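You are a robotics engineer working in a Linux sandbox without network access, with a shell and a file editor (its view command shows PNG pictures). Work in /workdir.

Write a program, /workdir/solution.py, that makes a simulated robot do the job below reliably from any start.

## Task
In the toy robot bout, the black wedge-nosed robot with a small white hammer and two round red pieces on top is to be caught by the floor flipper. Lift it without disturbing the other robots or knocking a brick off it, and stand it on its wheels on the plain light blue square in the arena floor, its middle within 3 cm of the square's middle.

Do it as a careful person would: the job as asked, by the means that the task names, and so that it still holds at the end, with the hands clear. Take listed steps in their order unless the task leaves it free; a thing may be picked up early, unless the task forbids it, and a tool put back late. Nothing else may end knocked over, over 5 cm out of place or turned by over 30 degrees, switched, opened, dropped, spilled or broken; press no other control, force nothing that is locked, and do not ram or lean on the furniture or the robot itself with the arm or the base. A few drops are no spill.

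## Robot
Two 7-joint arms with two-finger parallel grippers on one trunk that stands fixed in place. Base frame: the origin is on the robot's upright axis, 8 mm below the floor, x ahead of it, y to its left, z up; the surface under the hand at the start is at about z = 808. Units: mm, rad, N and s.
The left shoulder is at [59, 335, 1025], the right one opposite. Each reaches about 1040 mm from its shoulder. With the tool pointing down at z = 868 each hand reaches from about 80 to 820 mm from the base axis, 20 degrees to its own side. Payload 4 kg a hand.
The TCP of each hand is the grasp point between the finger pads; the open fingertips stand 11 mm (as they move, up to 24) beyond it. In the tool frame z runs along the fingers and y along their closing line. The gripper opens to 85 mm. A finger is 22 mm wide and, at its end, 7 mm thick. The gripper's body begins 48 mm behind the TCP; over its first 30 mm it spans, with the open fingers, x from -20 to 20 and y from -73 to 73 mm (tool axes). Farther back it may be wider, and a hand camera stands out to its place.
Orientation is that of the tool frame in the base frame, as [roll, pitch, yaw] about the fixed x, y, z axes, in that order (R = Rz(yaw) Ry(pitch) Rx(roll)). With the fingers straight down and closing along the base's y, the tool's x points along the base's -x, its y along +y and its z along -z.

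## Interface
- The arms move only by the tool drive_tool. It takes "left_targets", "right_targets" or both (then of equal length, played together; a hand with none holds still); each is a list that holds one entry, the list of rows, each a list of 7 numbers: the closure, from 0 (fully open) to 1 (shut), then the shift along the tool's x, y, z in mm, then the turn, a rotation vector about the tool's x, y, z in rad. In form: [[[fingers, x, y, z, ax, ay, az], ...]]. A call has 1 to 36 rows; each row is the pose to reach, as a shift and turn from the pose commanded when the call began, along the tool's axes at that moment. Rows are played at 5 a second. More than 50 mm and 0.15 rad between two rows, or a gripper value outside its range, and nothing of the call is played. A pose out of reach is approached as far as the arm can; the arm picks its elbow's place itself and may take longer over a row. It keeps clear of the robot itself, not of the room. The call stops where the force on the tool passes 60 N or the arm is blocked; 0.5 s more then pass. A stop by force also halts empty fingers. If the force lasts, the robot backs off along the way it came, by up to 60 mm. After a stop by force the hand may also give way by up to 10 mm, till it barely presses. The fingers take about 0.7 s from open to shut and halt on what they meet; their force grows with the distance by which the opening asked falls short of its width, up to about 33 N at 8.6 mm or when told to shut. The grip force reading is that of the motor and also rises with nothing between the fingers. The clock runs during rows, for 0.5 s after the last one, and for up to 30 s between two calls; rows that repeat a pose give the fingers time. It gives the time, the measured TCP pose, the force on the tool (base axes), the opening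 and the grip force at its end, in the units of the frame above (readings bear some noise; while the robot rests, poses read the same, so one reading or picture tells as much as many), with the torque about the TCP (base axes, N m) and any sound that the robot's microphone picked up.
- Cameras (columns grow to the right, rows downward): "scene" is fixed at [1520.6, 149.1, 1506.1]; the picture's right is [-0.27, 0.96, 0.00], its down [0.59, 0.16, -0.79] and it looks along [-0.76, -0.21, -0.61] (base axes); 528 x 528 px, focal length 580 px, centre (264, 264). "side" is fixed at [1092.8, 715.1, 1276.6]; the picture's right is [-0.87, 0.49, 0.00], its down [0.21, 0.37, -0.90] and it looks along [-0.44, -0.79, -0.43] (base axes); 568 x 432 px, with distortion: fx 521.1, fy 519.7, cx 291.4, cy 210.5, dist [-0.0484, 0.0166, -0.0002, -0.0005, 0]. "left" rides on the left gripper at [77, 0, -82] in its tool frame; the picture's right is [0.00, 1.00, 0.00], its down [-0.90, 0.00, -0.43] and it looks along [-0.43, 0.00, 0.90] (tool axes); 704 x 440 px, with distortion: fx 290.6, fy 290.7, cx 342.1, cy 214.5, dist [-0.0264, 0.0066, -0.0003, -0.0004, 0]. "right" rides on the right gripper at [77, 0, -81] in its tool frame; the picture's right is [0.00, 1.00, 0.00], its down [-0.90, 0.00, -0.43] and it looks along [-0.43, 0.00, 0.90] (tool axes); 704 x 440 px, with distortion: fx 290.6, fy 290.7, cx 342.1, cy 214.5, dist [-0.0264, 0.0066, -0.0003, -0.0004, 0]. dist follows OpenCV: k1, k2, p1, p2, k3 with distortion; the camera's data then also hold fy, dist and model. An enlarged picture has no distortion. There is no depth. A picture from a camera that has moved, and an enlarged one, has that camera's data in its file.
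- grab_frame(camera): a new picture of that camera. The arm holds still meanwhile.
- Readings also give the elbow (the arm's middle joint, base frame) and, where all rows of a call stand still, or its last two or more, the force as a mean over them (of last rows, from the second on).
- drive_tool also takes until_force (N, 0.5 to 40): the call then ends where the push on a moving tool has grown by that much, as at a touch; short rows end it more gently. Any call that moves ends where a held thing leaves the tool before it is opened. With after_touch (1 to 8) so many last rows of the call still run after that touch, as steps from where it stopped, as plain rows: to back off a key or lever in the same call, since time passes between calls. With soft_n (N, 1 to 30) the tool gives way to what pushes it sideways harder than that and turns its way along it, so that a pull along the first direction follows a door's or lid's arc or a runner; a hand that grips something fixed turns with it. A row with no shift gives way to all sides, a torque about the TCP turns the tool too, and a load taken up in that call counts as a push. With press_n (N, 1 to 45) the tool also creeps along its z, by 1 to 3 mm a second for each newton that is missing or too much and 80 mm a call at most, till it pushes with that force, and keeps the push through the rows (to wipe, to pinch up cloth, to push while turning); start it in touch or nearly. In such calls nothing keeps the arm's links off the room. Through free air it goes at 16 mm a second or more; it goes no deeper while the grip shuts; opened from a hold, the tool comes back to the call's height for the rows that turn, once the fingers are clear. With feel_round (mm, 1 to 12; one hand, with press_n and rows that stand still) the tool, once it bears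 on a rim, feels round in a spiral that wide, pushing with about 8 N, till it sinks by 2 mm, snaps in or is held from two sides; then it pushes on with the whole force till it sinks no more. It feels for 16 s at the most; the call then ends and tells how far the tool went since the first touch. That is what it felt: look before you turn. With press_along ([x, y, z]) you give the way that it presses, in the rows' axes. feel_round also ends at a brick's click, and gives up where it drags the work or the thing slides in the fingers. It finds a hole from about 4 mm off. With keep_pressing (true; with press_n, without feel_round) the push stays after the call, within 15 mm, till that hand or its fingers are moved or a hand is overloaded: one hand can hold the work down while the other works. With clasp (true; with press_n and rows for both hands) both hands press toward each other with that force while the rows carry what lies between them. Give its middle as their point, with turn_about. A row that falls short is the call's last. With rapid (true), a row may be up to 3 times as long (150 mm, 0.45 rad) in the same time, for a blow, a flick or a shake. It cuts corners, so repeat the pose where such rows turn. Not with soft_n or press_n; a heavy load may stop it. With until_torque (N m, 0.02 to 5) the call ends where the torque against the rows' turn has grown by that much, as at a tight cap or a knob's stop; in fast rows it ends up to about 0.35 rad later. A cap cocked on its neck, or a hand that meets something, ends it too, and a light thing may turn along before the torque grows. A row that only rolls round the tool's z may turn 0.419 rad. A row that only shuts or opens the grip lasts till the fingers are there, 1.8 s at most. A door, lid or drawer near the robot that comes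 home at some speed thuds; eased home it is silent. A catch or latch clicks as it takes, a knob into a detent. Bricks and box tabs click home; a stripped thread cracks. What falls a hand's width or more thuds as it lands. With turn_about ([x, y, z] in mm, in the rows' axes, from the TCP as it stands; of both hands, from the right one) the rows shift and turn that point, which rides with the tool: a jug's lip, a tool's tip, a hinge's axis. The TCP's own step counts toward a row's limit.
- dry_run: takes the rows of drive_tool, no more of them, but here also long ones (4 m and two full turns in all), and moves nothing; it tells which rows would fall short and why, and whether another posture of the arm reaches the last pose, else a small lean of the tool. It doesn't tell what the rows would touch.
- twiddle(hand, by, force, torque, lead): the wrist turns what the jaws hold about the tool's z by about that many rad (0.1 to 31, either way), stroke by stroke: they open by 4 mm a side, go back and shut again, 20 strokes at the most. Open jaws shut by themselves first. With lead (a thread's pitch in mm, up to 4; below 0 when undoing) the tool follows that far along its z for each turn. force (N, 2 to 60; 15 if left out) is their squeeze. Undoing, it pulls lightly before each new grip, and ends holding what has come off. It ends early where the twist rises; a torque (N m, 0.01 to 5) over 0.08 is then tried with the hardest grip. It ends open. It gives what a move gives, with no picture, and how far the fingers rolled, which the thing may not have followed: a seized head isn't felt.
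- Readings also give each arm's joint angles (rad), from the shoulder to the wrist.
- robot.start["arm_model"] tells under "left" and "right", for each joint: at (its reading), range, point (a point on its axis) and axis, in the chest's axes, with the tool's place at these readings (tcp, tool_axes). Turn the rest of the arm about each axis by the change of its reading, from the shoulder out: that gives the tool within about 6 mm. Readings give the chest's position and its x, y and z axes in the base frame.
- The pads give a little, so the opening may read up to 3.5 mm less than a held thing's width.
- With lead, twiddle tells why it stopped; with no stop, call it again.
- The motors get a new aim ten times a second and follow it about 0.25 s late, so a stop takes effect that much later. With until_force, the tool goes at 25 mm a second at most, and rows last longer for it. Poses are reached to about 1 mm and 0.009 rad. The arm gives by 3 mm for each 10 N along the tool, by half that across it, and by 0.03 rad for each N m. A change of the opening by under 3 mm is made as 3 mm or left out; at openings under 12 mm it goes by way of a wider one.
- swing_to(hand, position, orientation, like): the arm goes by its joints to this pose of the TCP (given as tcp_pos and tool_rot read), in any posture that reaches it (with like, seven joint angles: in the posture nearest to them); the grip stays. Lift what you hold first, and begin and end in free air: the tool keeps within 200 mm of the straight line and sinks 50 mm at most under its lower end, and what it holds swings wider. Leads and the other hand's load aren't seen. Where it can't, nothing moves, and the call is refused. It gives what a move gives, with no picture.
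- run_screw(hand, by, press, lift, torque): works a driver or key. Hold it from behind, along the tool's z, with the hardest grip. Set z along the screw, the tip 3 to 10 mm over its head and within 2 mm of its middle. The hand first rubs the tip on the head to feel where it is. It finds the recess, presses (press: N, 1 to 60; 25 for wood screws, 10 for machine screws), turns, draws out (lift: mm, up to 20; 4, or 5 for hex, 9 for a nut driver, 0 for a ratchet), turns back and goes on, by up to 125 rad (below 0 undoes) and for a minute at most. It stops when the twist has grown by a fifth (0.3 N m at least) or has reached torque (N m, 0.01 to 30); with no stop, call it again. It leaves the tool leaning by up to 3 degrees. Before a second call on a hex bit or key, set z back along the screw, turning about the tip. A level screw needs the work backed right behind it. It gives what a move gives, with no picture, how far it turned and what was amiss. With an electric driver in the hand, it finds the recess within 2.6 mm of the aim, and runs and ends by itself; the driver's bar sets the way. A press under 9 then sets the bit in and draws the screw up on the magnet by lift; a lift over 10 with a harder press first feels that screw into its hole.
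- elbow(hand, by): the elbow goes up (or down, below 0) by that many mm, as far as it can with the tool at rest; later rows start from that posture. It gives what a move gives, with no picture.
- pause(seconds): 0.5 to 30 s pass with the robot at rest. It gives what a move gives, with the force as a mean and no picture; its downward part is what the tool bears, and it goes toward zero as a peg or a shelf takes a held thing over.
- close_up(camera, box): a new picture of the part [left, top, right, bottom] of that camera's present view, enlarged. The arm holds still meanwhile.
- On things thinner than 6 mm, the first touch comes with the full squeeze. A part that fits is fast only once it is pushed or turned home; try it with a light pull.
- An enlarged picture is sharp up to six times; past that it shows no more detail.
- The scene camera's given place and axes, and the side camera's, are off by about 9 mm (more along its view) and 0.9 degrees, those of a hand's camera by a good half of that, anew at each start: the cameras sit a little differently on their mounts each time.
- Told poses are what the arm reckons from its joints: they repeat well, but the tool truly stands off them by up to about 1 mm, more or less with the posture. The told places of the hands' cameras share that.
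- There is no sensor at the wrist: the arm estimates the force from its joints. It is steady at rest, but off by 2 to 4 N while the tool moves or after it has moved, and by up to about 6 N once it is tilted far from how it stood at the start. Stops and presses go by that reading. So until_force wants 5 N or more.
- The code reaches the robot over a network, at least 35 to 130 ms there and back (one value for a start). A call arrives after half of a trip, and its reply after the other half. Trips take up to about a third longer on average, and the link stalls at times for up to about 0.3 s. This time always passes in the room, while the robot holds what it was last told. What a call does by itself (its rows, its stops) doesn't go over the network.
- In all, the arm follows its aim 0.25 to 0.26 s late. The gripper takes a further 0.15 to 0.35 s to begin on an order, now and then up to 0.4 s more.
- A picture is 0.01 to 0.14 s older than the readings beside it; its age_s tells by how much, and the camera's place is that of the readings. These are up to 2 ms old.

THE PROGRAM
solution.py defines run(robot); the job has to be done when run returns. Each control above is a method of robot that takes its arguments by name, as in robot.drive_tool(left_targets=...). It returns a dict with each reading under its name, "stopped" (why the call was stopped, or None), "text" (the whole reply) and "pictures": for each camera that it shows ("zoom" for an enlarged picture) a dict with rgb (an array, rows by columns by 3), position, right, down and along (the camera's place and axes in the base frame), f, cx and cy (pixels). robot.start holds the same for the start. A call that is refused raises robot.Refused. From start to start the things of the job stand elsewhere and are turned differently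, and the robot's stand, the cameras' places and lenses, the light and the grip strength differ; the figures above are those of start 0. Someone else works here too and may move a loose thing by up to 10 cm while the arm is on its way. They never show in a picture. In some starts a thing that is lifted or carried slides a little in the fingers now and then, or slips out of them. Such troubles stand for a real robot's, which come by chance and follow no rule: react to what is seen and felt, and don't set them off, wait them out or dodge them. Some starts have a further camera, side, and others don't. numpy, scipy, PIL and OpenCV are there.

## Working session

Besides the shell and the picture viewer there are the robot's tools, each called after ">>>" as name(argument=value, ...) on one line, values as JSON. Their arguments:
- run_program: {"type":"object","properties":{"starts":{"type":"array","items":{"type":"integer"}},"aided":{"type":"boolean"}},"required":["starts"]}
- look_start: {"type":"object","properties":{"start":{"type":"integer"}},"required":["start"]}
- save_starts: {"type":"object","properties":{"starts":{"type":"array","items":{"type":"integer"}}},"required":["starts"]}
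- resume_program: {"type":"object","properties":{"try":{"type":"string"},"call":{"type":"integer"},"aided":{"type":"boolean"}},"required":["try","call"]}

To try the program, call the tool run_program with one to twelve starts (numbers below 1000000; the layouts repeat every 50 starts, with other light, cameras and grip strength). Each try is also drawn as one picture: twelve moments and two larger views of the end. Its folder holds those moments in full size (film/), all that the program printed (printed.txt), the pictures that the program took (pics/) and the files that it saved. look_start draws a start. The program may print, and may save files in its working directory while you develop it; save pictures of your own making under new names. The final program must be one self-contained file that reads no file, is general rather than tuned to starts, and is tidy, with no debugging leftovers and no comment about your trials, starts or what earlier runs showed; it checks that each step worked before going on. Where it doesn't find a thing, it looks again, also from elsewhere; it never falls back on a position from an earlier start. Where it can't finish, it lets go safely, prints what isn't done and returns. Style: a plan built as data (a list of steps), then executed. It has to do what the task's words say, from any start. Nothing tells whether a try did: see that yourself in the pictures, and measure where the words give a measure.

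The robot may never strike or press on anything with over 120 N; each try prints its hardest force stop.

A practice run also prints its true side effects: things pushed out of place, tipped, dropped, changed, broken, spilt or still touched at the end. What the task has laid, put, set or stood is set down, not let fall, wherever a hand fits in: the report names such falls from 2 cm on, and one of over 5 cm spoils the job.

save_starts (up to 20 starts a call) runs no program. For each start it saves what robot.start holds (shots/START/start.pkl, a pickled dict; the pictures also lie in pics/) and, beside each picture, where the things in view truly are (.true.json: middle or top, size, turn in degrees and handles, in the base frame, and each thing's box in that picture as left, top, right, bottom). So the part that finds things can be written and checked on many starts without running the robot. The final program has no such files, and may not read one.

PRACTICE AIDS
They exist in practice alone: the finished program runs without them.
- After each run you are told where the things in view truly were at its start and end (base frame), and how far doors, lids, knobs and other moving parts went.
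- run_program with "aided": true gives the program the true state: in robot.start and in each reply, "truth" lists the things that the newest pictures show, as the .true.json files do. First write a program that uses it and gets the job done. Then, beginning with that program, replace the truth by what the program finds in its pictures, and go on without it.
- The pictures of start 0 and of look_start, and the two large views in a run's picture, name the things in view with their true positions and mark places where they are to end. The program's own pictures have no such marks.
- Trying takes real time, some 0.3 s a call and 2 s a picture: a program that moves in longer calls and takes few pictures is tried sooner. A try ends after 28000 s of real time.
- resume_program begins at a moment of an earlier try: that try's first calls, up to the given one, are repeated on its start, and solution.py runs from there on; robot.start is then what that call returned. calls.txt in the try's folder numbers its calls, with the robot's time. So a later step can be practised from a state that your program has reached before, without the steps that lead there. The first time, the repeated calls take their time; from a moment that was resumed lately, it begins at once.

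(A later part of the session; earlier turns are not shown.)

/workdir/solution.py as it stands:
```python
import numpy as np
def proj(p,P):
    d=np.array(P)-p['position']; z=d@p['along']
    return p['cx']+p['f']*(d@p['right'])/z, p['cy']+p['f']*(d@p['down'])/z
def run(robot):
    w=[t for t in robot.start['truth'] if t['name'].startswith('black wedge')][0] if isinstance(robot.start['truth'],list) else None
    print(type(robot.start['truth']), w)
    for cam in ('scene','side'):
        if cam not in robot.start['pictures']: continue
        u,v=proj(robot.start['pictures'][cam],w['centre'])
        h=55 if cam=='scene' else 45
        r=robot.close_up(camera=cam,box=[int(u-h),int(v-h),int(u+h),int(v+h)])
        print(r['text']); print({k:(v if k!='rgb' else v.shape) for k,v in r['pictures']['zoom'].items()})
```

>>> run_program(starts=[0,5], aided=true)

```text
start 0: the program ran to its end; ended at 0 s after 2 calls; force stops 0; side effects: none; picture: runs/004_start0/film.png
truly, at the start (base frame, mm): black wedge toy robot middle [861.0, -245.0, 830.0], turned -94.0 degrees; blue floor flipper square top [975.0, 243.0, 808.0], turned -95.0 degrees; yellow armour brick middle [620.0, 106.0, 850.0], turned -25.0 degrees; grey flywheel middle [660.0, 88.0, 853.0], turned to 0.0 degrees (shut 0.0, open 360.0); trophy cup middle [505.0, -782.0, 861.0], turned -105.0 degrees; red spinner toy robot rear wheels middle [624.0, 105.0, 820.0], turned to 0.0 degrees (shut 0.0, open 360.0); red spinner toy robot middle [652.0, 92.0, 830.0], turned -25.0 degrees; thin black rod middle [669.0, 220.0, 810.0], turned -95.0 degrees; red spinner toy robot front wheels middle [664.0, 86.0, 820.0], turned to 0.0 degrees (shut 0.0, open 360.0); blue armour brick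 middle [539.0, -459.0, 850.0], turned 5.0 degrees; white flipper toy robot rear wheels middle [543.0, -459.0, 820.0], turned to -0.0 degrees (shut 0.0, open 360.0); white flipper toy robot middle [580.0, -456.0, 828.0], turned 5.0 degrees; blue armour brick middle [599.0, -90.0, 850.0], turned 20.0 degrees; grey scoop of the white robot middle [597.0, -454.0, 833.0], turned to -0.0 degrees (shut 0.0, open 70.0); red score dial middle [511.0, -910.0, 825.0], turned to 0.0 degrees (shut 0.0, open 200.0); grey scoop of the green robot middle [653.0, -71.0, 833.0], turned to -0.0 degrees (shut 0.0, open 70.0)
truly, at the end (base frame, mm): black wedge toy robot middle [861.0, -245.0, 830.0], turned -94.0 degrees; blue floor flipper square top [975.0, 243.0, 808.0], turned -95.0 degrees; yellow armour brick middle [620.0, 106.0, 850.0], turned -25.0 degrees; grey flywheel middle [660.0, 88.0, 853.0], turned to 0.0 degrees (shut 0.0, open 360.0); trophy cup middle [505.0, -782.0, 861.0], turned -105.0 degrees; red spinner toy robot rear wheels middle [624.0, 105.0, 820.0], turned to 0.0 degrees (shut 0.0, open 360.0); red spinner toy robot middle [652.0, 92.0, 830.0], turned -25.0 degrees; thin black rod middle [669.0, 220.0, 810.0], turned -95.0 degrees; red spinner toy robot front wheels middle [664.0, 86.0, 820.0], turned to 0.0 degrees (shut 0.0, open 360.0); blue armour brick middle [539.0, -459.0, 850.0], turned 5.0 degrees; white flipper toy robot rear wheels middle [543.0, -459.0, 820.0], turned to -0.0 degrees (shut 0.0, open 360.0); white flipper toy robot middle [580.0, -456.0, 828.0], turned 5.0 degrees; blue armour brick middle [599.0, -90.0, 850.0], turned 20.0 degrees; grey scoop of the white robot middle [597.0, -454.0, 833.0], turned to -0.0 degrees (shut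 0.0, open 70.0); red score dial middle [511.0, -910.0, 825.0], turned to 0.0 degrees (shut 0.0, open 200.0); grey scoop of the green robot middle [653.0, -71.0, 833.0], turned to -0.0 degrees (shut 0.0, open 70.0)
truly, parts that move: grey flywheel turns from 0 (shut) to 360 (open) degrees: 0 at the start, 0 to 0 on the way, 0 at the end; red spinner toy robot rear wheels turns from 0 (shut) to 360 (open) degrees: 0 at the start, 0 to 0 on the way, 0 at the end; red spinner toy robot front wheels turns from 0 (shut) to 360 (open) degrees: 0 at the start, 0 to 0 on the way, 0 at the end; white flipper toy robot rear wheels turns from 0 (shut) to 360 (open) degrees: -0 at the start, -0 to -0 on the way, -0 at the end; grey scoop of the white robot turns from 0 (shut) to 70 (open) degrees: -0 at the start, -0 to -0 on the way, -0 at the end; red score dial turns from 0 (shut) to 200 (open) degrees: 0 at the start, 0 to 0 on the way, 0 at the end; grey scoop of the green robot turns from 0 (shut) to 70 (open) degrees: -0 at the start, -0 to -0 on the way, -0 at the end
<class 'list'> {'name': 'black wedge toy robot', 'centre': [861.0, -245.0, 830.0], 'size': [130.0, 76.0, 42.0], 'yaw': -94.0, 'tilt': 0, 'foot_top_z': [809.0, 851.0]}
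4.80 times; it has an f, cx and cy of its own
{'position': array([1520.6,  149.1, 1506.1]), 'right': array([-0.2654,  0.9641,  0.    ]), 'down': array([ 0.5922,  0.163 , -0.7892]), 'along': array([-0.7608, -0.2095, -0.6142]), 'f': 2781.4, 'cx': 835.2, 'cy': 48.0, 'age_s': 0.051, 'rgb': (528, 528, 3)}
4.78 times; it has an f, cx and cy of its own
{'position': array([1092.8,  715.1, 1276.6]), 'right': array([-0.8709,  0.4915,  0.    ]), 'down': array([ 0.2103,  0.3726, -0.9038]), 'along': array([-0.4443, -0.7871, -0.4279]), 'f': 2491.5, 'cx': 929.0, 'cy': 223.9, 'age_s': 0.104, 'rgb': (434, 568, 3)}

start 5: the program ran to its end; ended at 0 s after 2 calls; force stops 0; side effects: none; picture: runs/004_start5/film.png
truly, at the start (base frame, mm): black wedge toy robot middle [981.0, -270.0, 825.0], turned -83.0 degrees; blue floor flipper square top [936.0, 196.0, 803.0], turned -84.0 degrees; blue armour brick middle [634.0, -205.0, 845.0], turned 31.0 degrees; green flipper toy robot rear wheels middle [637.0, -203.0, 815.0], turned to -0.0 degrees (shut 0.0, open 360.0); green flipper toy robot middle [669.0, -184.0, 822.0], turned 31.0 degrees; thin black rod middle [640.0, 113.0, 805.0], turned -84.0 degrees; grey scoop of the green robot middle [683.0, -175.0, 828.0], turned to -0.0 degrees (shut 0.0, open 70.0); green flipper toy robot front wheels middle [675.0, -180.0, 815.0], turned to -0.0 degrees (shut 0.0, open 360.0); yellow armour brick middle [616.0, -8.0, 845.0], turned -14.0 degrees; red spinner toy robot rear wheels middle [620.0, -9.0, 815.0], turned to 0.0 degrees (shut 0.0, open 360.0); grey flywheel middle [659.0, -19.0, 847.0], turned to 0.0 degrees (shut 0.0, open 360.0); red spinner toy robot middle [650.0, -16.0, 824.0], turned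 -14.0 degrees; red spinner toy robot front wheels middle [662.0, -19.0, 815.0], turned to 0.0 degrees (shut 0.0, open 360.0); blue armour brick middle [649.0, -579.0, 845.0], turned 16.0 degrees; white flipper toy robot rear wheels middle [653.0, -577.0, 815.0], turned to -0.0 degrees (shut 0.0, open 360.0); white flipper toy robot middle [688.0, -567.0, 822.0], turned 16.0 degrees
truly, at the end (base frame, mm): black wedge toy robot middle [981.0, -270.0, 825.0], turned -83.0 degrees; blue floor flipper square top [936.0, 196.0, 803.0], turned -84.0 degrees; blue armour brick middle [634.0, -205.0, 845.0], turned 31.0 degrees; green flipper toy robot rear wheels middle [637.0, -203.0, 815.0], turned to -0.0 degrees (shut 0.0, open 360.0); green flipper toy robot middle [669.0, -184.0, 822.0], turned 31.0 degrees; thin black rod middle [640.0, 113.0, 805.0], turned -84.0 degrees; grey scoop of the green robot middle [683.0, -175.0, 828.0], turned to -0.0 degrees (shut 0.0, open 70.0); green flipper toy robot front wheels middle [675.0, -180.0, 815.0], turned to -0.0 degrees (shut 0.0, open 360.0); yellow armour brick middle [616.0, -8.0, 845.0], turned -14.0 degrees; red spinner toy robot rear wheels middle [620.0, -9.0, 815.0], turned to 0.0 degrees (shut 0.0, open 360.0); grey flywheel middle [659.0, -19.0, 847.0], turned to 0.0 degrees (shut 0.0, open 360.0); red spinner toy robot middle [650.0, -16.0, 824.0], turned -14.0 degrees; red spinner toy robot front wheels middle [662.0, -19.0, 815.0], turned to 0.0 degrees (shut 0.0, open 360.0); blue armour brick middle [649.0, -579.0, 845.0], turned 16.0 degrees; white flipper toy robot rear wheels middle [653.0, -577.0, 815.0], turned to -0.0 degrees (shut 0.0, open 360.0); white flipper toy robot middle [688.0, -567.0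, 822.0], turned 16.0 degrees
truly, parts that move: green flipper toy robot rear wheels turns from 0 (shut) to 360 (open) degrees: -0 at the start, -0 to -0 on the way, -0 at the end; grey scoop of the green robot turns from 0 (shut) to 70 (open) degrees: -0 at the start, -0 to -0 on the way, -0 at the end; green flipper toy robot front wheels turns from 0 (shut) to 360 (open) degrees: -0 at the start, -0 to -0 on the way, -0 at the end; red spinner toy robot rear wheels turns from 0 (shut) to 360 (open) degrees: 0 at the start, 0 to 0 on the way, 0 at the end; grey flywheel turns from 0 (shut) to 360 (open) degrees: 0 at the start, 0 to 0 on the way, 0 at the end; red spinner toy robot front wheels turns from 0 (shut) to 360 (open) degrees: 0 at the start, 0 to 0 on the way, 0 at the end; white flipper toy robot rear wheels turns from 0 (shut) to 360 (open) degrees: -0 at the start, -0 to -0 on the way, -0 at the end
<class 'list'> {'name': 'black wedge toy robot', 'centre': [981.0, -270.0, 825.0], 'size': [130.0, 76.0, 42.0], 'yaw': -83.0, 'tilt': 0, 'foot_top_z': [804.0, 846.0]}
4.80 times; it has an f, cx and cy of its own
{'position': array([ 821.1, -694.3, 1528.1]), 'right': array([0.9919, 0.1272, 0.    ]), 'down': array([ 0.0899, -0.7007, -0.7078]), 'along': array([-0.09  ,  0.702 , -0.7064]), 'f': 2712.6, 'cx': -470.4, 'cy': -480.0, 'age_s': 0.108, 'rgb': (528, 528, 3)}
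4.75 times; it has an f, cx and cy of its own
{'position': array([1422.1, -515.2, 1204.6]), 'right': array([0.596, 0.803, 0.   ]), 'down': array([ 0.3201, -0.2376, -0.9171]), 'along': array([-0.7364,  0.5466, -0.3987]), 'f': 2661.5, 'cx': 577.1, 'cy': -436.5, 'age_s': 0.098, 'rgb': (434, 568, 3)}
```

```bash
cd /workdir; ls -R runs/004_start0; python3 -c "
import glob
from PIL import Image
fs=sorted(glob.glob('runs/004_start*/pics/*zoom*.png'))
print(fs)
M=Image.new('RGB',(1140,1060))
for i,f in enumerate(fs): M.paste(Image.open(f),((i%2)*570,(i//2)*530))
M.save('pics/z.png')
"
```

```text
runs/004_start0:
calls.txt
film
film.png
pics
printed.txt
solution.py

runs/004_start0/film:
00_0s.png
01_0s.png
02_0s.png
03_0s.png
04_0s.png
05_0s.png
06_0s.png
07_0s.png
08_0s.png
09_0s.png
10_0s.png
11_0s.png

runs/004_start0/pics:
000_left.json
000_left.png
000_right.json
000_right.png
000_scene.json
000_scene.png
000_side.json
000_side.png
001_zoom.json
001_zoom.png
002_zoom.json
002_zoom.png
['runs/004_start0/pics/001_zoom.png', 'runs/004_start0/pics/002_zoom.png', 'runs/004_start5/pics/001_zoom.png', 'runs/004_start5/pics/002_zoom.png']
```

View /workdir/pics/z.png

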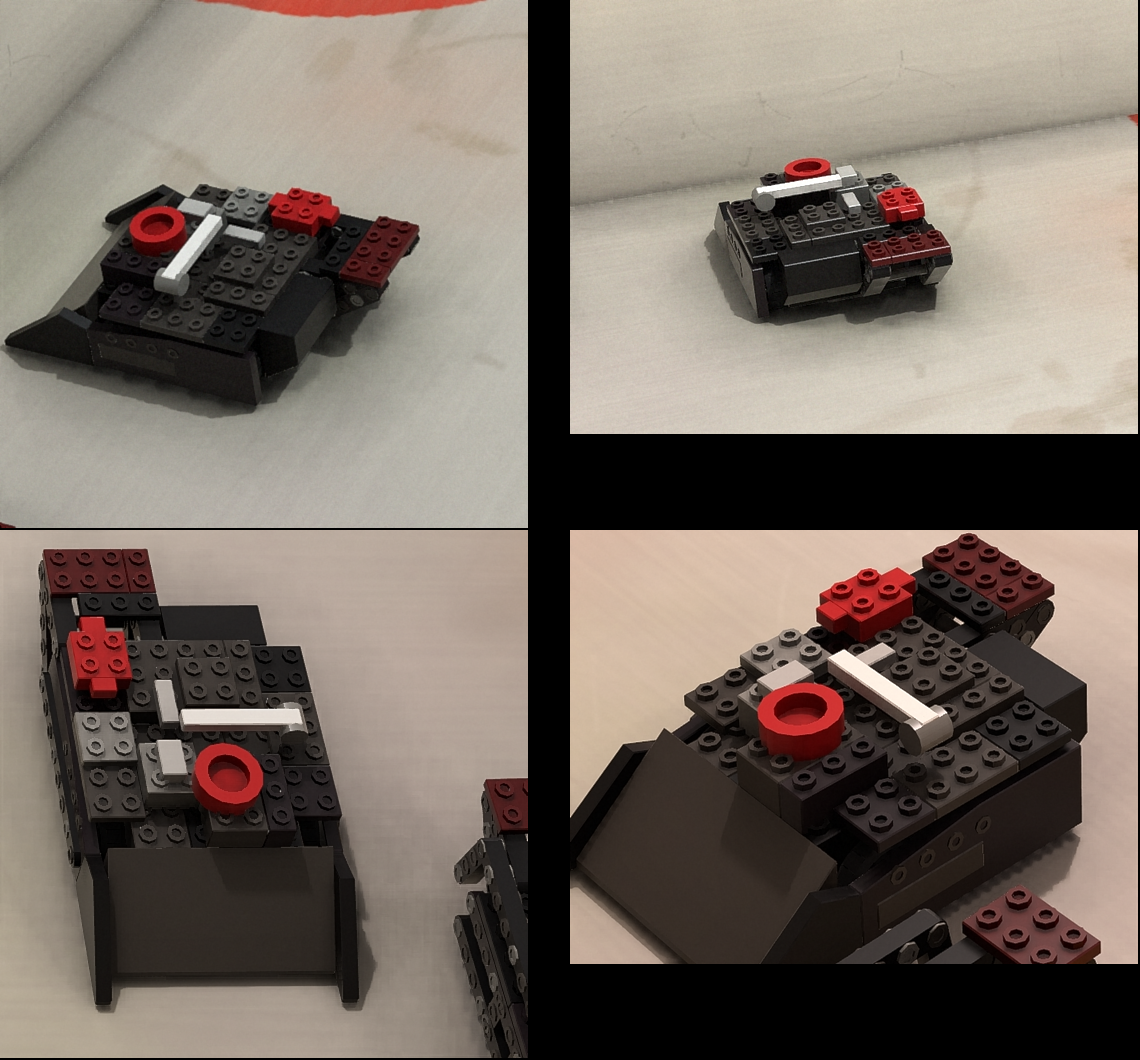

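```bash
cd /workdir; python3 -c "
import pickle,numpy as np
for s in range(30):
    d=pickle.load(open(f'shots/{s}/start.pkl','rb'))
    p=d['pictures']
    print(s,d['left_joint angles'],d['right_joint angles'],d['right_tool_rot'],p['left']['f'],p['right']['f'],p['left']['cx'],p['left']['cy'],np.round(p['right']['position']-d['right_tcp_pos'],1))
m=d['arm_model']['right']
P=np.array(m['point']); print(np.linalg.norm(np.diff(P,axis=0),axis=1), np.linalg.norm(P[5]-m['tcp']),np.linalg.norm(P[3]-P[1]),np.linalg.norm(P[5]-P[3]))
"
cat > devlib.py <<'E'
import numpy as np, pickle
from scipy.spatial.transform import Rotation as Rot
def tool(az,tilt,roll=0.0):
    z=np.array([np.sin(tilt)*np.cos(az),np.sin(tilt)*np.sin(az),-np.cos(tilt)])
    x=np.array([np.cos(tilt)*np.cos(az),np.cos(tilt)*np.sin(az),np.sin(tilt)])
    return np.column_stack([x,np.cross(z,x),z])@Rot.from_rotvec([0,0,roll]).as_matrix()
class Bot:
    def __init__(s,robot):
        s.r=robot; s.last=robot.start; s.grip={'left':0.,'right':0.}; s.log=[]
    def pose(s,h):
        return np.array(s.last[h+'_tcp_pos']),Rot.from_euler('xyz',s.last[h+'_tool_rot']).as_matrix()
    def drive(s,h,rows,**k):
        s.last=s.r.drive_tool(**{h+'_targets':[[list(map(float,r)) for r in rows]]},**k)
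        if s.last['stopped']: print('STOP',s.last['stopped'])
        return s.last
    def move(s,h,p,R=None,step=40,**k):
        p0,R0=s.pose(h)
        if R is None: R=R0
        d=R0.T@(np.array(p)-p0); w=Rot.from_matrix(R0.T@R).as_rotvec()
        n=int(min(35,max(1,np.ceil(np.linalg.norm(d)/step),np.ceil(np.linalg.norm(w)/0.13))))
        rows=[[s.grip[h],*(d*i/n),*(w*i/n)] for i in range(1,n+1)]
        r=s.drive(h,rows+rows[-1:],**k)
        p1,R1=s.pose(h)
        print('move',h,np.round(p),'err',np.round(p1-p,1),np.round(Rot.from_matrix(R1@R.T).as_rotvec(),3),'F',r[h+'_contact_force'],'q',r[h+'_joint angles'],'elb',r[h+'_elbow'],'t',r['t'])
        return r
    def fingers(s,h,c,n=1):
        s.grip[h]=c; r=s.drive(h,[[c,0,0,0,0,0,0]]*n)
        print('fingers',c,r[h+'_gripper_width'],r[h+'_gripper_force'],r[h+'_contact_force'],r['t']); return r
    def flip(s,h):
        s.drive(h,[[0,0,0,0,0,0,-np.pi*i/8] for i in range(1,9)])
    def shot(s,h,tag=''):
        r=s.r.grab_frame(camera=h); s.log.append((tag,h,{k:v for k,v in s.last.items() if k!='pictures'},r)); return r
    def zoom(s,cam,box,tag=''):
        r=s.r.close_up(camera=cam,box=[int(b) for b in box]); s.log.append((tag,cam,{k:v for k,v in s.last.items() if k!='pictures'},r)); return r
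    def save(s): pickle.dump(s.log,open('log.pkl','wb'))
def proj(p,P):
    d=np.array(P)-p['position']; z=d@p['along']
    return p['cx']+p['f']*(d@p['right'])/z, p['cy']+p['f']*(d@p['down'])/z, z
def wedge(r):
    w=[t for t in r.get('truth',[]) if t['name'].startswith('black wedge')]
    return w[0] if w else None
E
cat devlib.py > solution.py; cat >> solution.py <<'E'
def run(robot):
    b=Bot(robot); w=wedge(robot.start); c=np.array(w['centre']); h='right'
    p,R=b.pose(h); r=b.move(h,[p[0],p[1],1080]); print(r['text']); print(r.keys(), r['pictures'].keys())
    b.flip(h)
    D=np.radians
    # (azimuth, tilt, roll, distance of the camera)
    for az,tilt,roll,dist in [(0,25,0,300),(0,25,0,190),(0,70,0,230),(-45,65,0,260),(-90,55,0,260),(45,70,0,230),(90,70,0,230),(0,10,0,220)]:
        R=tool(D(az),D(tilt),D(roll))
        along=R@np.array([-0.3,0,0.954])
        cam=c-along*dist
        p=cam-R@np.array([77,0,-81])
        b.move(h,p,R)
        r=b.shot(h); pic=r['pictures'][h]
        u,v,z=proj(pic,c); hh=75*290/z
        print(r.keys(),r['text'],wedge(r))
        b.zoom(h,[max(0,u-hh*1.6),max(0,v-hh),u+hh*1.6,v+hh])
    b.save()
E
```

```text
0 [-0.122, 0.503, -0.716, 1.356, 0.326, 1.401, 2.553] [-0.539, 0.41, 0.349, 1.372, -0.138, 1.386, -2.255] [3.141, -0.002, -3.142] 290.6 290.6 342.1 214.5 [-77.8  -0.8  80.4]
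1 [-0.485, 0.52, -1.1, 1.487, 0.468, 1.417, 2.51] [-0.415, 0.415, 0.417, 1.372, -0.166, 1.389, -2.311] [-3.142, -0.002, -3.141] 290.6 290.6 342.1 214.5 [-78.2  -1.3  80.6]
2 [-0.04, 0.532, -0.675, 1.306, 0.328, 1.415, 2.524] [-0.841, 0.096, -0.03, 1.676, 0.002, 1.37, -2.33] [3.142, 0.0, 3.142] 290.6 290.6 342.1 214.5 [-77.9  -1.7  80.3]
3 [-0.113, 0.222, -0.625, 1.421, 0.129, 1.539, 2.637] [-0.007, 0.265, -0.578, 1.396, 0.145, 1.522, 2.58] [-3.142, 0.002, -3.141] 290.6 290.6 342.1 214.5 [-78.2  -1.3  80.4]
4 [-0.49, 0.157, -0.904, 1.496, 0.122, 1.546, 2.73] [0.101, 0.387, -0.613, 1.415, 0.223, 1.408, 2.428] [-3.142, 0.0, -3.14] 290.6 290.6 342.1 214.5 [-77.9  -1.4  80.4]
5 [-0.183, 0.483, -0.761, 1.37, 0.33, 1.414, 2.571] [-0.424, 0.541, -1.082, 1.443, 0.476, 1.44, 2.484] [3.142, 0.002, -3.141] 290.6 290.6 342.1 214.5 [-78.1  -1.2  80.4]
6 [-0.033, 0.307, -0.635, 1.515, 0.183, 1.379, 2.527] [-0.124, 0.276, -0.709, 1.466, 0.18, 1.466, 2.557] [3.141, 0.002, -3.141] 290.6 290.6 342.1 214.5 [-78.2  -1.3  80.5]
7 [-0.761, 0.473, -1.309, 1.497, 0.459, 1.518, 2.599] [-0.082, 0.541, -0.75, 1.288, 0.361, 1.449, 2.503] [-3.142, 0.0, -3.141] 290.6 290.6 342.1 214.5 [-78.3  -1.1  80.4]
8 [-0.611, 0.419, -1.384, 1.538, 0.412, 1.525, 2.365] [-0.463, 0.337, -1.157, 1.457, 0.309, 1.545, 2.461] [-3.142, 0.002, 3.141] 290.6 290.6 342.1 214.5 [-77.9  -1.4  80.4]
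9 [0.023, 0.283, -0.559, 1.44, 0.152, 1.463, 2.56] [-0.649, 0.552, -1.372, 1.388, 0.541, 1.623, 2.484] [3.142, 0.002, -3.141] 290.6 290.6 342.1 214.5 [-78.   -1.3  80.4]
10 [-0.679, 0.492, -1.534, 1.566, 0.49, 1.559, 2.285] [-0.264, 0.429, 0.578, 1.363, -0.232, 1.415, -2.306] [-3.141, 0.0, -3.141] 290.6 290.6 342.1 214.5 [-77.8  -1.2  80.3]
11 [-0.581, 0.496, -1.185, 1.454, 0.459, 1.494, 2.548] [-0.101, 0.286, -0.709, 1.421, 0.185, 1.503, 2.541] [-3.141, 0.0, 3.141] 290.6 290.6 342.1 214.5 [-77.9  -1.6  80.4]
12 [0.016, 0.281, -0.579, 1.353, 0.152, 1.55, 2.56] [-0.604, 0.4, 0.283, 1.353, -0.11, 1.403, -2.258] [-3.14, 0.002, -3.14] 290.6 290.6 342.1 214.5 [-78.1  -1.1  80.3]
13 [2.154, -0.785, 1.251, 1.632, 0.752, 1.751, 2.288] [-0.077, 0.449, 0.791, 1.19, -0.314, 1.621, -2.342] [3.141, 0.0, 3.141] 290.6 290.6 342.1 214.5 [-77.8  -1.3  80.4]
14 [-0.208, 0.105, -0.539, 1.482, 0.052, 1.569, 2.812] [-0.257, 0.431, 0.525, 1.395, -0.216, 1.372, -2.358] [3.142, 0.0, -3.141] 290.6 290.6 342.1 214.5 [-78.3  -1.4  80.3]
15 [2.103, -0.604, 1.408, 1.555, 0.599, 1.676, 2.485] [-0.016, 0.541, -0.67, 1.278, 0.33, 1.431, 2.513] [3.141, 0.0, 3.141] 290.6 290.6 342.1 214.5 [-78.2  -1.   80.3]
16 [-0.014, 0.367, -0.36, 1.452, 0.129, 1.346, 2.791] [-0.447, 0.098, 0.232, 1.703, -0.023, 1.344, -2.457] [3.142, 0.0, 3.141] 290.6 290.6 342.1 214.5 [-77.9  -1.5  80.4]
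17 [-0.199, 0.429, -0.684, 1.417, 0.272, 1.391, 2.651] [-0.686, 0.084, 0.077, 1.609, -0.007, 1.447, -2.381] [3.141, 0.0, 3.141] 290.6 290.6 342.1 214.5 [-77.9  -1.1  80.4]
18 [-0.089, 0.148, -0.478, 1.522, 0.068, 1.485, 2.752] [-0.255, 0.414, 0.538, 1.271, -0.206, 1.511, -2.375] [-3.14, 0.0, 3.14] 290.6 290.6 342.1 214.5 [-77.   -0.9  78. ]
19 [-0.063, 0.291, -0.682, 1.386, 0.183, 1.525, 2.536] [-0.86, 0.105, -0.035, 1.728, 0.003, 1.309, -2.316] [-3.141, 0.0, -3.142] 290.6 290.6 342.1 214.5 [-77.8  -1.2  80.4]
20 [-0.18, 0.449, -0.712, 1.356, 0.29, 1.44, 2.62] [-0.564, 0.532, -1.203, 1.478, 0.497, 1.47, 2.503] [-3.14, 0.0, -3.138] 290.6 290.6 342.1 214.5 [-78.1  -1.2  80.2]
21 [-0.688, 0.494, -1.29, 1.45, 0.475, 1.548, 2.562] [0.23, 0.463, -0.586, 1.297, 0.251, 1.454, 2.346] [3.14, 0.0, 3.141] 290.6 290.6 342.1 214.5 [-78.   -1.4  80.5]
22 [-0.134, 0.368, -0.469, 1.545, 0.171, 1.269, 2.782] [-0.325, 0.414, 0.497, 1.306, -0.194, 1.47, -2.334] [3.141, 0.0, -3.14] 290.6 290.6 342.1 214.5 [-78.1  -1.3  80.3]
23 [2.229, -0.764, 1.292, 1.557, 0.747, 1.775, 2.288] [-0.136, 0.457, 0.579, 1.452, -0.253, 1.306, -2.407] [3.142, 0.0, 3.142] 290.6 290.6 342.1 214.5 [-78.   -1.5  80.2]
24 [-0.232, 0.424, -0.702, 1.454, 0.276, 1.363, 2.66] [-0.318, 0.312, -0.953, 1.51, 0.255, 1.45, 2.498] [-3.141, 0.002, -3.142] 290.6 290.6 342.1 214.5 [-77.8  -1.3  80.2]
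25 [-0.845, 0.538, -1.539, 1.382, 0.545, 1.716, 2.538] [0.133, 0.393, -0.572, 1.438, 0.213, 1.374, 2.429] [-3.141, -0.002, 3.142] 290.6 290.6 342.1 214.5 [-77.5  -1.4  80.5]
26 [-0.604, 0.38, -1.056, 1.407, 0.33, 1.541, 2.71] [-0.239, 0.424, 0.539, 1.335, -0.211, 1.443, -2.374] [3.141, -0.005, -3.14] 290.6 290.6 342.1 214.5 [-77.3  -1.4  80.6]
27 [0.489, 0.464, 0.81, 1.464, -0.339, 1.356, -2.801] [-0.482, 0.079, 0.197, 1.553, -0.014, 1.511, -2.461] [-3.141, -0.002, 3.142] 290.6 290.6 342.1 214.5 [-77.6  -1.2  79.9]
28 [-0.407, 0.326, -1.07, 1.501, 0.286, 1.484, 2.475] [-0.169, 0.243, -0.723, 1.408, 0.159, 1.55, 2.601] [-3.141, 0.0, -3.14] 290.6 290.6 342.1 214.5 [-77.8  -1.5  80.5]
29 [-0.361, 0.412, -1.15, 1.471, 0.375, 1.499, 2.358] [-0.068, 0.311, -0.688, 1.485, 0.197, 1.417, 2.515] [3.142, 0.0, -3.141] 290.6 290.6 342.1 214.5 [-78.1  -1.2  80.4]
[128.51412374 210.45728783 210.51225618 208.56416279 105.91874244
 167.5000597 ] 309.50003231017604 420.8017347872986 314.4540824985422
```

>>> run_program(starts=[16], aided=true)

```text
start 16: the program ran to its end; ended at 30 s after 26 calls; force stops 3, the hardest at 80 N; side effects: none; picture: runs/005_start16/film.png
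truly, at the start (base frame, mm): black wedge toy robot middle [829.0, -175.0, 831.0], turned -90.0 degrees; blue floor flipper square top [934.0, 367.0, 809.0], turned -91.0 degrees; yellow armour brick middle [591.0, 204.0, 851.0], turned -21.0 degrees; grey flywheel middle [632.0, 189.0, 853.0], turned to 0.0 degrees (shut 0.0, open 360.0); red spinner toy robot rear wheels middle [594.0, 203.0, 821.0], turned to 0.0 degrees (shut 0.0, open 360.0); red spinner toy robot middle [623.0, 192.0, 831.0], turned -21.0 degrees; red spinner toy robot front wheels middle [636.0, 187.0, 821.0], turned to 0.0 degrees (shut 0.0, open 360.0); thin black rod middle [630.0, 321.0, 811.0], turned -91.0 degrees; blue armour brick middle [584.0, 6.0, 851.0], turned 24.0 degrees; grey scoop of the green robot middle [637.0, 30.0, 834.0], turned to -0.0 degrees (shut 0.0, open 70.0); green flipper toy robot middle [622.0, 23.0, 828.0], turned 24.0 degrees; green flipper toy robot rear wheels middle [588.0, 8.0, 821.0], turned to -0.0 degrees (shut 0.0, open 360.0); green flipper toy robot front wheels middle [628.0, 26.0, 821.0], turned to -0.0 degrees (shut 0.0, open 360.0); trophy cup middle [543.0, -690.0, 862.0], turned -101.0 degrees; blue armour brick middle [552.0, -366.0, 851.0], turned 9.0 degrees; white flipper toy robot rear wheels middle [556.0, -365.0, 821.0], turned to -0.0 degrees (shut 0.0, open 360.0)
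truly, at the end (base frame, mm): black wedge toy robot middle [829.0, -175.0, 831.0], turned -90.0 degrees; blue floor flipper square top [934.0, 367.0, 809.0], turned -91.0 degrees; red armour brick middle [803.0, -151.0, 846.0], turned -90.0 degrees; white hammer arm middle [845.0, -174.0, 851.0], turned to -0.0 degrees (shut 0.0, open 110.0); black wedge toy robot front wheels middle [830.0, -192.0, 821.0], turned to -0.0 degrees (shut 0.0, open 360.0); black wedge toy robot rear wheels middle [830.0, -154.0, 821.0], turned to -0.0 degrees (shut 0.0, open 360.0); yellow armour brick middle [591.0, 204.0, 851.0], turned -21.0 degrees; sponge middle [732.0, -333.0, 826.0]; right hooked arm middle [994.0, -168.0, 845.0], turned to 0.0 degrees (shut 0.0, open 90.0); grey flywheel middle [632.0, 189.0, 853.0], turned to 0.0 degrees (shut 0.0, open 360.0); red spinner toy robot rear wheels middle [594.0, 203.0, 821.0], turned to 0.0 degrees (shut 0.0, open 360.0); black armour brick middle [1014.0, -205.0, 853.0], turned -89.0 degrees; red spinner toy robot middle [623.0, 192.0, 831.0], turned -21.0 degrees; black lifter toy robot middle [1025.0, -173.0, 836.0], turned -89.0 degrees; dial middle [831.0, -414.0, 857.0], turned to 0.0 degrees (shut 0.0, open 355.0); red spinner toy robot front wheels middle [636.0, 187.0, 821.0], turned to 0.0 degrees (shut 0.0, open 360.0)
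truly, parts that move: grey flywheel turns from 0 (shut) to 360 (open) degrees: 0 at the start, 0 to 0 on the way, 0 at the end; red spinner toy robot rear wheels turns from 0 (shut) to 360 (open) degrees: 0 at the start, 0 to 0 on the way, 0 at the end; red spinner toy robot front wheels turns from 0 (shut) to 360 (open) degrees: 0 at the start, 0 to 0 on the way, 0 at the end; grey scoop of the green robot turns from 0 (shut) to 70 (open) degrees: -0 at the start, -0 to -0 on the way, -0 at the end; green flipper toy robot rear wheels turns from 0 (shut) to 360 (open) degrees: -0 at the start, -0 to -0 on the way, -0 at the end; green flipper toy robot front wheels turns from 0 (shut) to 360 (open) degrees: -0 at the start, -0 to -0 on the way, -0 at the end; white flipper toy robot rear wheels turns from 0 (shut) to 360 (open) degrees: -0 at the start, -0 to -0 on the way, -0 at the end; white hammer arm turns from 0 (shut) to 110 (open) degrees: -0 at the start, -0 to -0 on the way, -0 at the end
en {'name': 'black wedge toy robot', 'centre': [829.0, -175.0, 831.0], 'size': [130.0, 76.0, 42.0], 'yaw': -90.0, 'tilt': 0, 'foot_top_z': [810.0, 852.0]}
move right [722. -68. 903.] err [1.7 0.3 1. ] [ 0.022 -0.014 -0.009] F [1.4, 2.1, -1.0] q [0.525, 1.258, -0.71, 0.941, 1.77, 1.682, -2.122] elb [409.0, -136.1, 1158.0] t 15.9
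dict_keys(['stopped', 'text', 'taken', 'truth', 'pictures']) taken {'name': 'black wedge toy robot', 'centre': [829.0, -175.0, 831.0], 'size': [130.0, 76.0, 42.0], 'yaw': -90.0, 'tilt': 0, 'foot_top_z': [810.0, 852.0]}
move right [829. -39. 928.] err [-78.2 -22.  -18.1] [-0.114 -0.061  0.571] F [1.2, 4.6, 0.3] q [0.724, 1.511, -0.656, 0.089, 1.73, 1.735, -1.698] elb [379.0, -56.9, 1053.9] t 17.8
dict_keys(['stopped', 'text', 'taken', 'truth', 'pictures']) taken {'name': 'black wedge toy robot', 'centre': [829.0, -175.0, 831.0], 'size': [130.0, 76.0, 42.0], 'yaw': -90.0, 'tilt': 0, 'foot_top_z': [810.0, 852.0]}
STOP stopped in row 13 (right hand): the force on the tool passed its limit at 80 N (the readings are from after the stop); the commanded pose is now the measured one
move right [ 735. -269.  871.] err [-46.1 128.9   7.4] [-0.097  0.097 -0.25 ] F [-0.3, 3.1, -1.4] q [-0.543, 1.192, -1.105, 2.014, 2.859, 0.689, -1.871] elb [388.1, -539.0, 1185.9] t 22.3
dict_keys(['stopped', 'text', 'taken', 'truth', 'pictures']) taken {'name': 'black wedge toy robot', 'centre': [829.0, -175.0, 831.0], 'size': [130.0, 76.0, 42.0], 'yaw': -90.0, 'tilt': 0, 'foot_top_z': [810.0, 852.0]}
STOP stopped in row 3 (right hand): the force on the tool passed its limit at 60 N (the readings are from after the stop); the commanded pose is now the measured one
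move right [ 829. -308.  871.] err [-129.3  171.9   16.7] [-0.141  0.045 -0.875] F [-1.6, 3.0, -1.1] q [-0.613, 1.208, -1.143, 1.901, 2.815, 0.403, -1.688] elb [375.1, -562.9, 1180.0] t 24.0
dict_keys(['stopped', 'text', 'taken', 'truth', 'pictures']) taken {'name': 'black wedge toy robot', 'centre': [829.0, -175.0, 831.0], 'size': [130.0, 76.0, 42.0], 'yaw': -90.0, 'tilt': 0, 'foot_top_z': [810.0, 852.0]}
move right [ 796. -175.  956.] err [-0.2  0.4 -1.6] [ 0.02  -0.003  0.018] F [-0.4, 0.0, 0.1] q [0.218, 1.262, -1.304, 0.019, 1.318, 1.696, -0.218] elb [452.1, -254.1, 1159.0] t 29.6
dict_keys(['stopped', 'text', 'taken', 'truth', 'pictures']) taken {'name': 'black wedge toy robot', 'centre': [829.0, -175.0, 831.0], 'size': [130.0, 76.0, 42.0], 'yaw': -90.0, 'tilt': 0, 'foot_top_z': [810.0, 852.0]}
```

```bash
cd /workdir; cut -c1-330 runs/005_start16/printed.txt | grep -v dict_keys; ls runs/005_start16 runs/005_start16/pics; python3 -c "
import glob
from PIL import Image
fs=sorted(glob.glob('runs/005_start16/pics/*zoom*.png'))
print(fs)
M=Image.new('RGB',(1408,1760))
for i,f in enumerate(fs): M.paste(Image.open(f),((i%2)*704,(i//2)*440))
M.save('pics/z.png')
"
```

```text
move right [ 337. -542. 1080.] err [0.1 0.1 0.6] [-0.    -0.     0.002] F [0.2, -1.2, -1.3] q [-0.445, 0.087, 0.234, 1.656, -0.021, 1.398, -2.459] elb [91.9, -352.0, 1443.9] t 1.0
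t: 1.0
left_tcp_pos: [494.2, 225.6, 1039.6]
left_tool_rot: [3.141, 0.0, 3.14]
left_contact_force: [-0.1, -0.2, 0.3]
left_torque: [0.02, -0.01, 0.0]
left_gripper_width: 85.1
left_gripper_force: 0.1
left_joint angles: [-0.014, 0.367, -0.36, 1.452, 0.129, 1.346, 2.791]
left_elbow: [209.1, 338.0, 1418.0]
right_tcp_pos: [337.5, -541.4, 1080.6]
right_tool_rot: [3.142, 0.0, -3.14]
right_contact_force: [0.2, -1.2, -1.3]
right_torque: [0.18, 0.02, -0.2]
right_gripper_width: 85.1
right_gripper_force: 0.1
right_joint angles: [-0.445, 0.087, 0.234, 1.656, -0.021, 1.398, -2.459]
right_elbow: [91.9, -352.0, 1443.9]
right joints allow a turn about the tool's z of: [0.524, -5.585]
chest position: [-0.0, -0.2, 1024.7]
chest axes: [[1.0, 0.0, 0.0], [0.0, 1.0, 0.0], [0.0, 0.0, 1.0]]
move right [ 754. -175. 1022.] err [ 0.3 -1.1 -2.4] [-0.001  0.008 -0.008] F [-0.2, 2.3, -0.4] q [-0.094, 0.876, -0.956, 0.967, 0.949, 1.234, -0.698] elb [378.0, -367.9, 1298.0] t 8.0
move right [ 769. -175.  913.] err [0.8 0.2 0.3] [-0.001 -0.007  0.002] F [-0.7, 2.9, -0.1] q [-0.113, 0.986, -0.904, 1.126, 1.07, 1.018, -0.829] elb [404.9, -377.0, 1261.1] t 9.8
STOP stopped in row 7 (right hand): the force on the tool passed its limit at 60 N (the readings are from after the stop); the commanded pose is now the measured one
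move right [ 696. -175.  871.] err [18.5 -0.5 49.1] [-0.114 -0.011  0.06 ] F [-0.1, 4.9, -0.8] q [-0.066, 0.929, -0.67, 2.032, 2.63, 1.18, -2.384] elb [392.9, -358.8, 1279.9] t 13.4
move right [722. -68. 903.] err [1.7 0.3 1. ] [ 0.022 -0.014 -0.009] F [1.4, 2.1, -1.0] q [0.525, 1.258, -0.71, 0.941, 1.77, 1.682, -2.122] elb [409.0, -136.1, 1158.0] t 15.9
move right [829. -39. 928.] err [-78.2 -22.  -18.1] [-0.114 -0.061  0.571] F [1.2, 4.6, 0.3] q [0.724, 1.511, -0.656, 0.089, 1.73, 1.735, -1.698] elb [379.0, -56.9, 1053.9] t 17.8
STOP stopped in row 13 (right hand): the force on the tool passed its limit at 80 N (the readings are from after the stop); the commanded pose is now the measured one
move right [ 735. -269.  871.] err [-46.1 128.9   7.4] [-0.097  0.097 -0.25 ] F [-0.3, 3.1, -1.4] q [-0.543, 1.192, -1.105, 2.014, 2.859, 0.689, -1.871] elb [388.1, -539.0, 1185.9] t 22.3
STOP stopped in row 3 (right hand): the force on the tool passed its limit at 60 N (the readings are from after the stop); the commanded pose is now the measured one
move right [ 829. -308.  871.] err [-129.3  171.9   16.7] [-0.141  0.045 -0.875] F [-1.6, 3.0, -1.1] q [-0.613, 1.208, -1.143, 1.901, 2.815, 0.403, -1.688] elb [375.1, -562.9, 1180.0] t 24.0
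move right [ 796. -175.  956.] err [-0.2  0.4 -1.6] [ 0.02  -0.003  0.018] F [-0.4, 0.0, 0.1] q [0.218, 1.262, -1.304, 0.019, 1.318, 1.696, -0.218] elb [452.1, -254.1, 1159.0] t 29.6
runs/005_start16:
calls.txt
film
film.png
log.pkl
pics
printed.txt
solution.py

runs/005_start16/pics:
000_left.json
000_left.png
000_right.json
000_right.png
000_scene.json
000_scene.png
000_side.json
000_side.png
005_right.json
005_right.png
006_zoom.json
006_zoom.png
008_right.json
008_right.png
009_zoom.json
009_zoom.png
012_right.json
012_right.png
013_zoom.json
013_zoom.png
015_right.json
015_right.png
016_zoom.json
016_zoom.png
018_right.json
018_right.png
019_zoom.json
019_zoom.png
022_right.json
022_right.png
023_zoom.json
023_zoom.png
025_right.json
025_right.png
026_zoom.json
026_zoom.png
029_right.json
029_right.png
030_zoom.json
030_zoom.png
['runs/005_start16/pics/006_zoom.png', 'runs/005_start16/pics/009_zoom.png', 'runs/005_start16/pics/013_zoom.png', 'runs/005_start16/pics/016_zoom.png', 'runs/005_start16/pics/019_zoom.png', 'runs/005_start16/pics/023_zoom.png', 'runs/005_start16/pics/026_zoom.png', 'runs/005_start16/pics/030_zoom.png']
```

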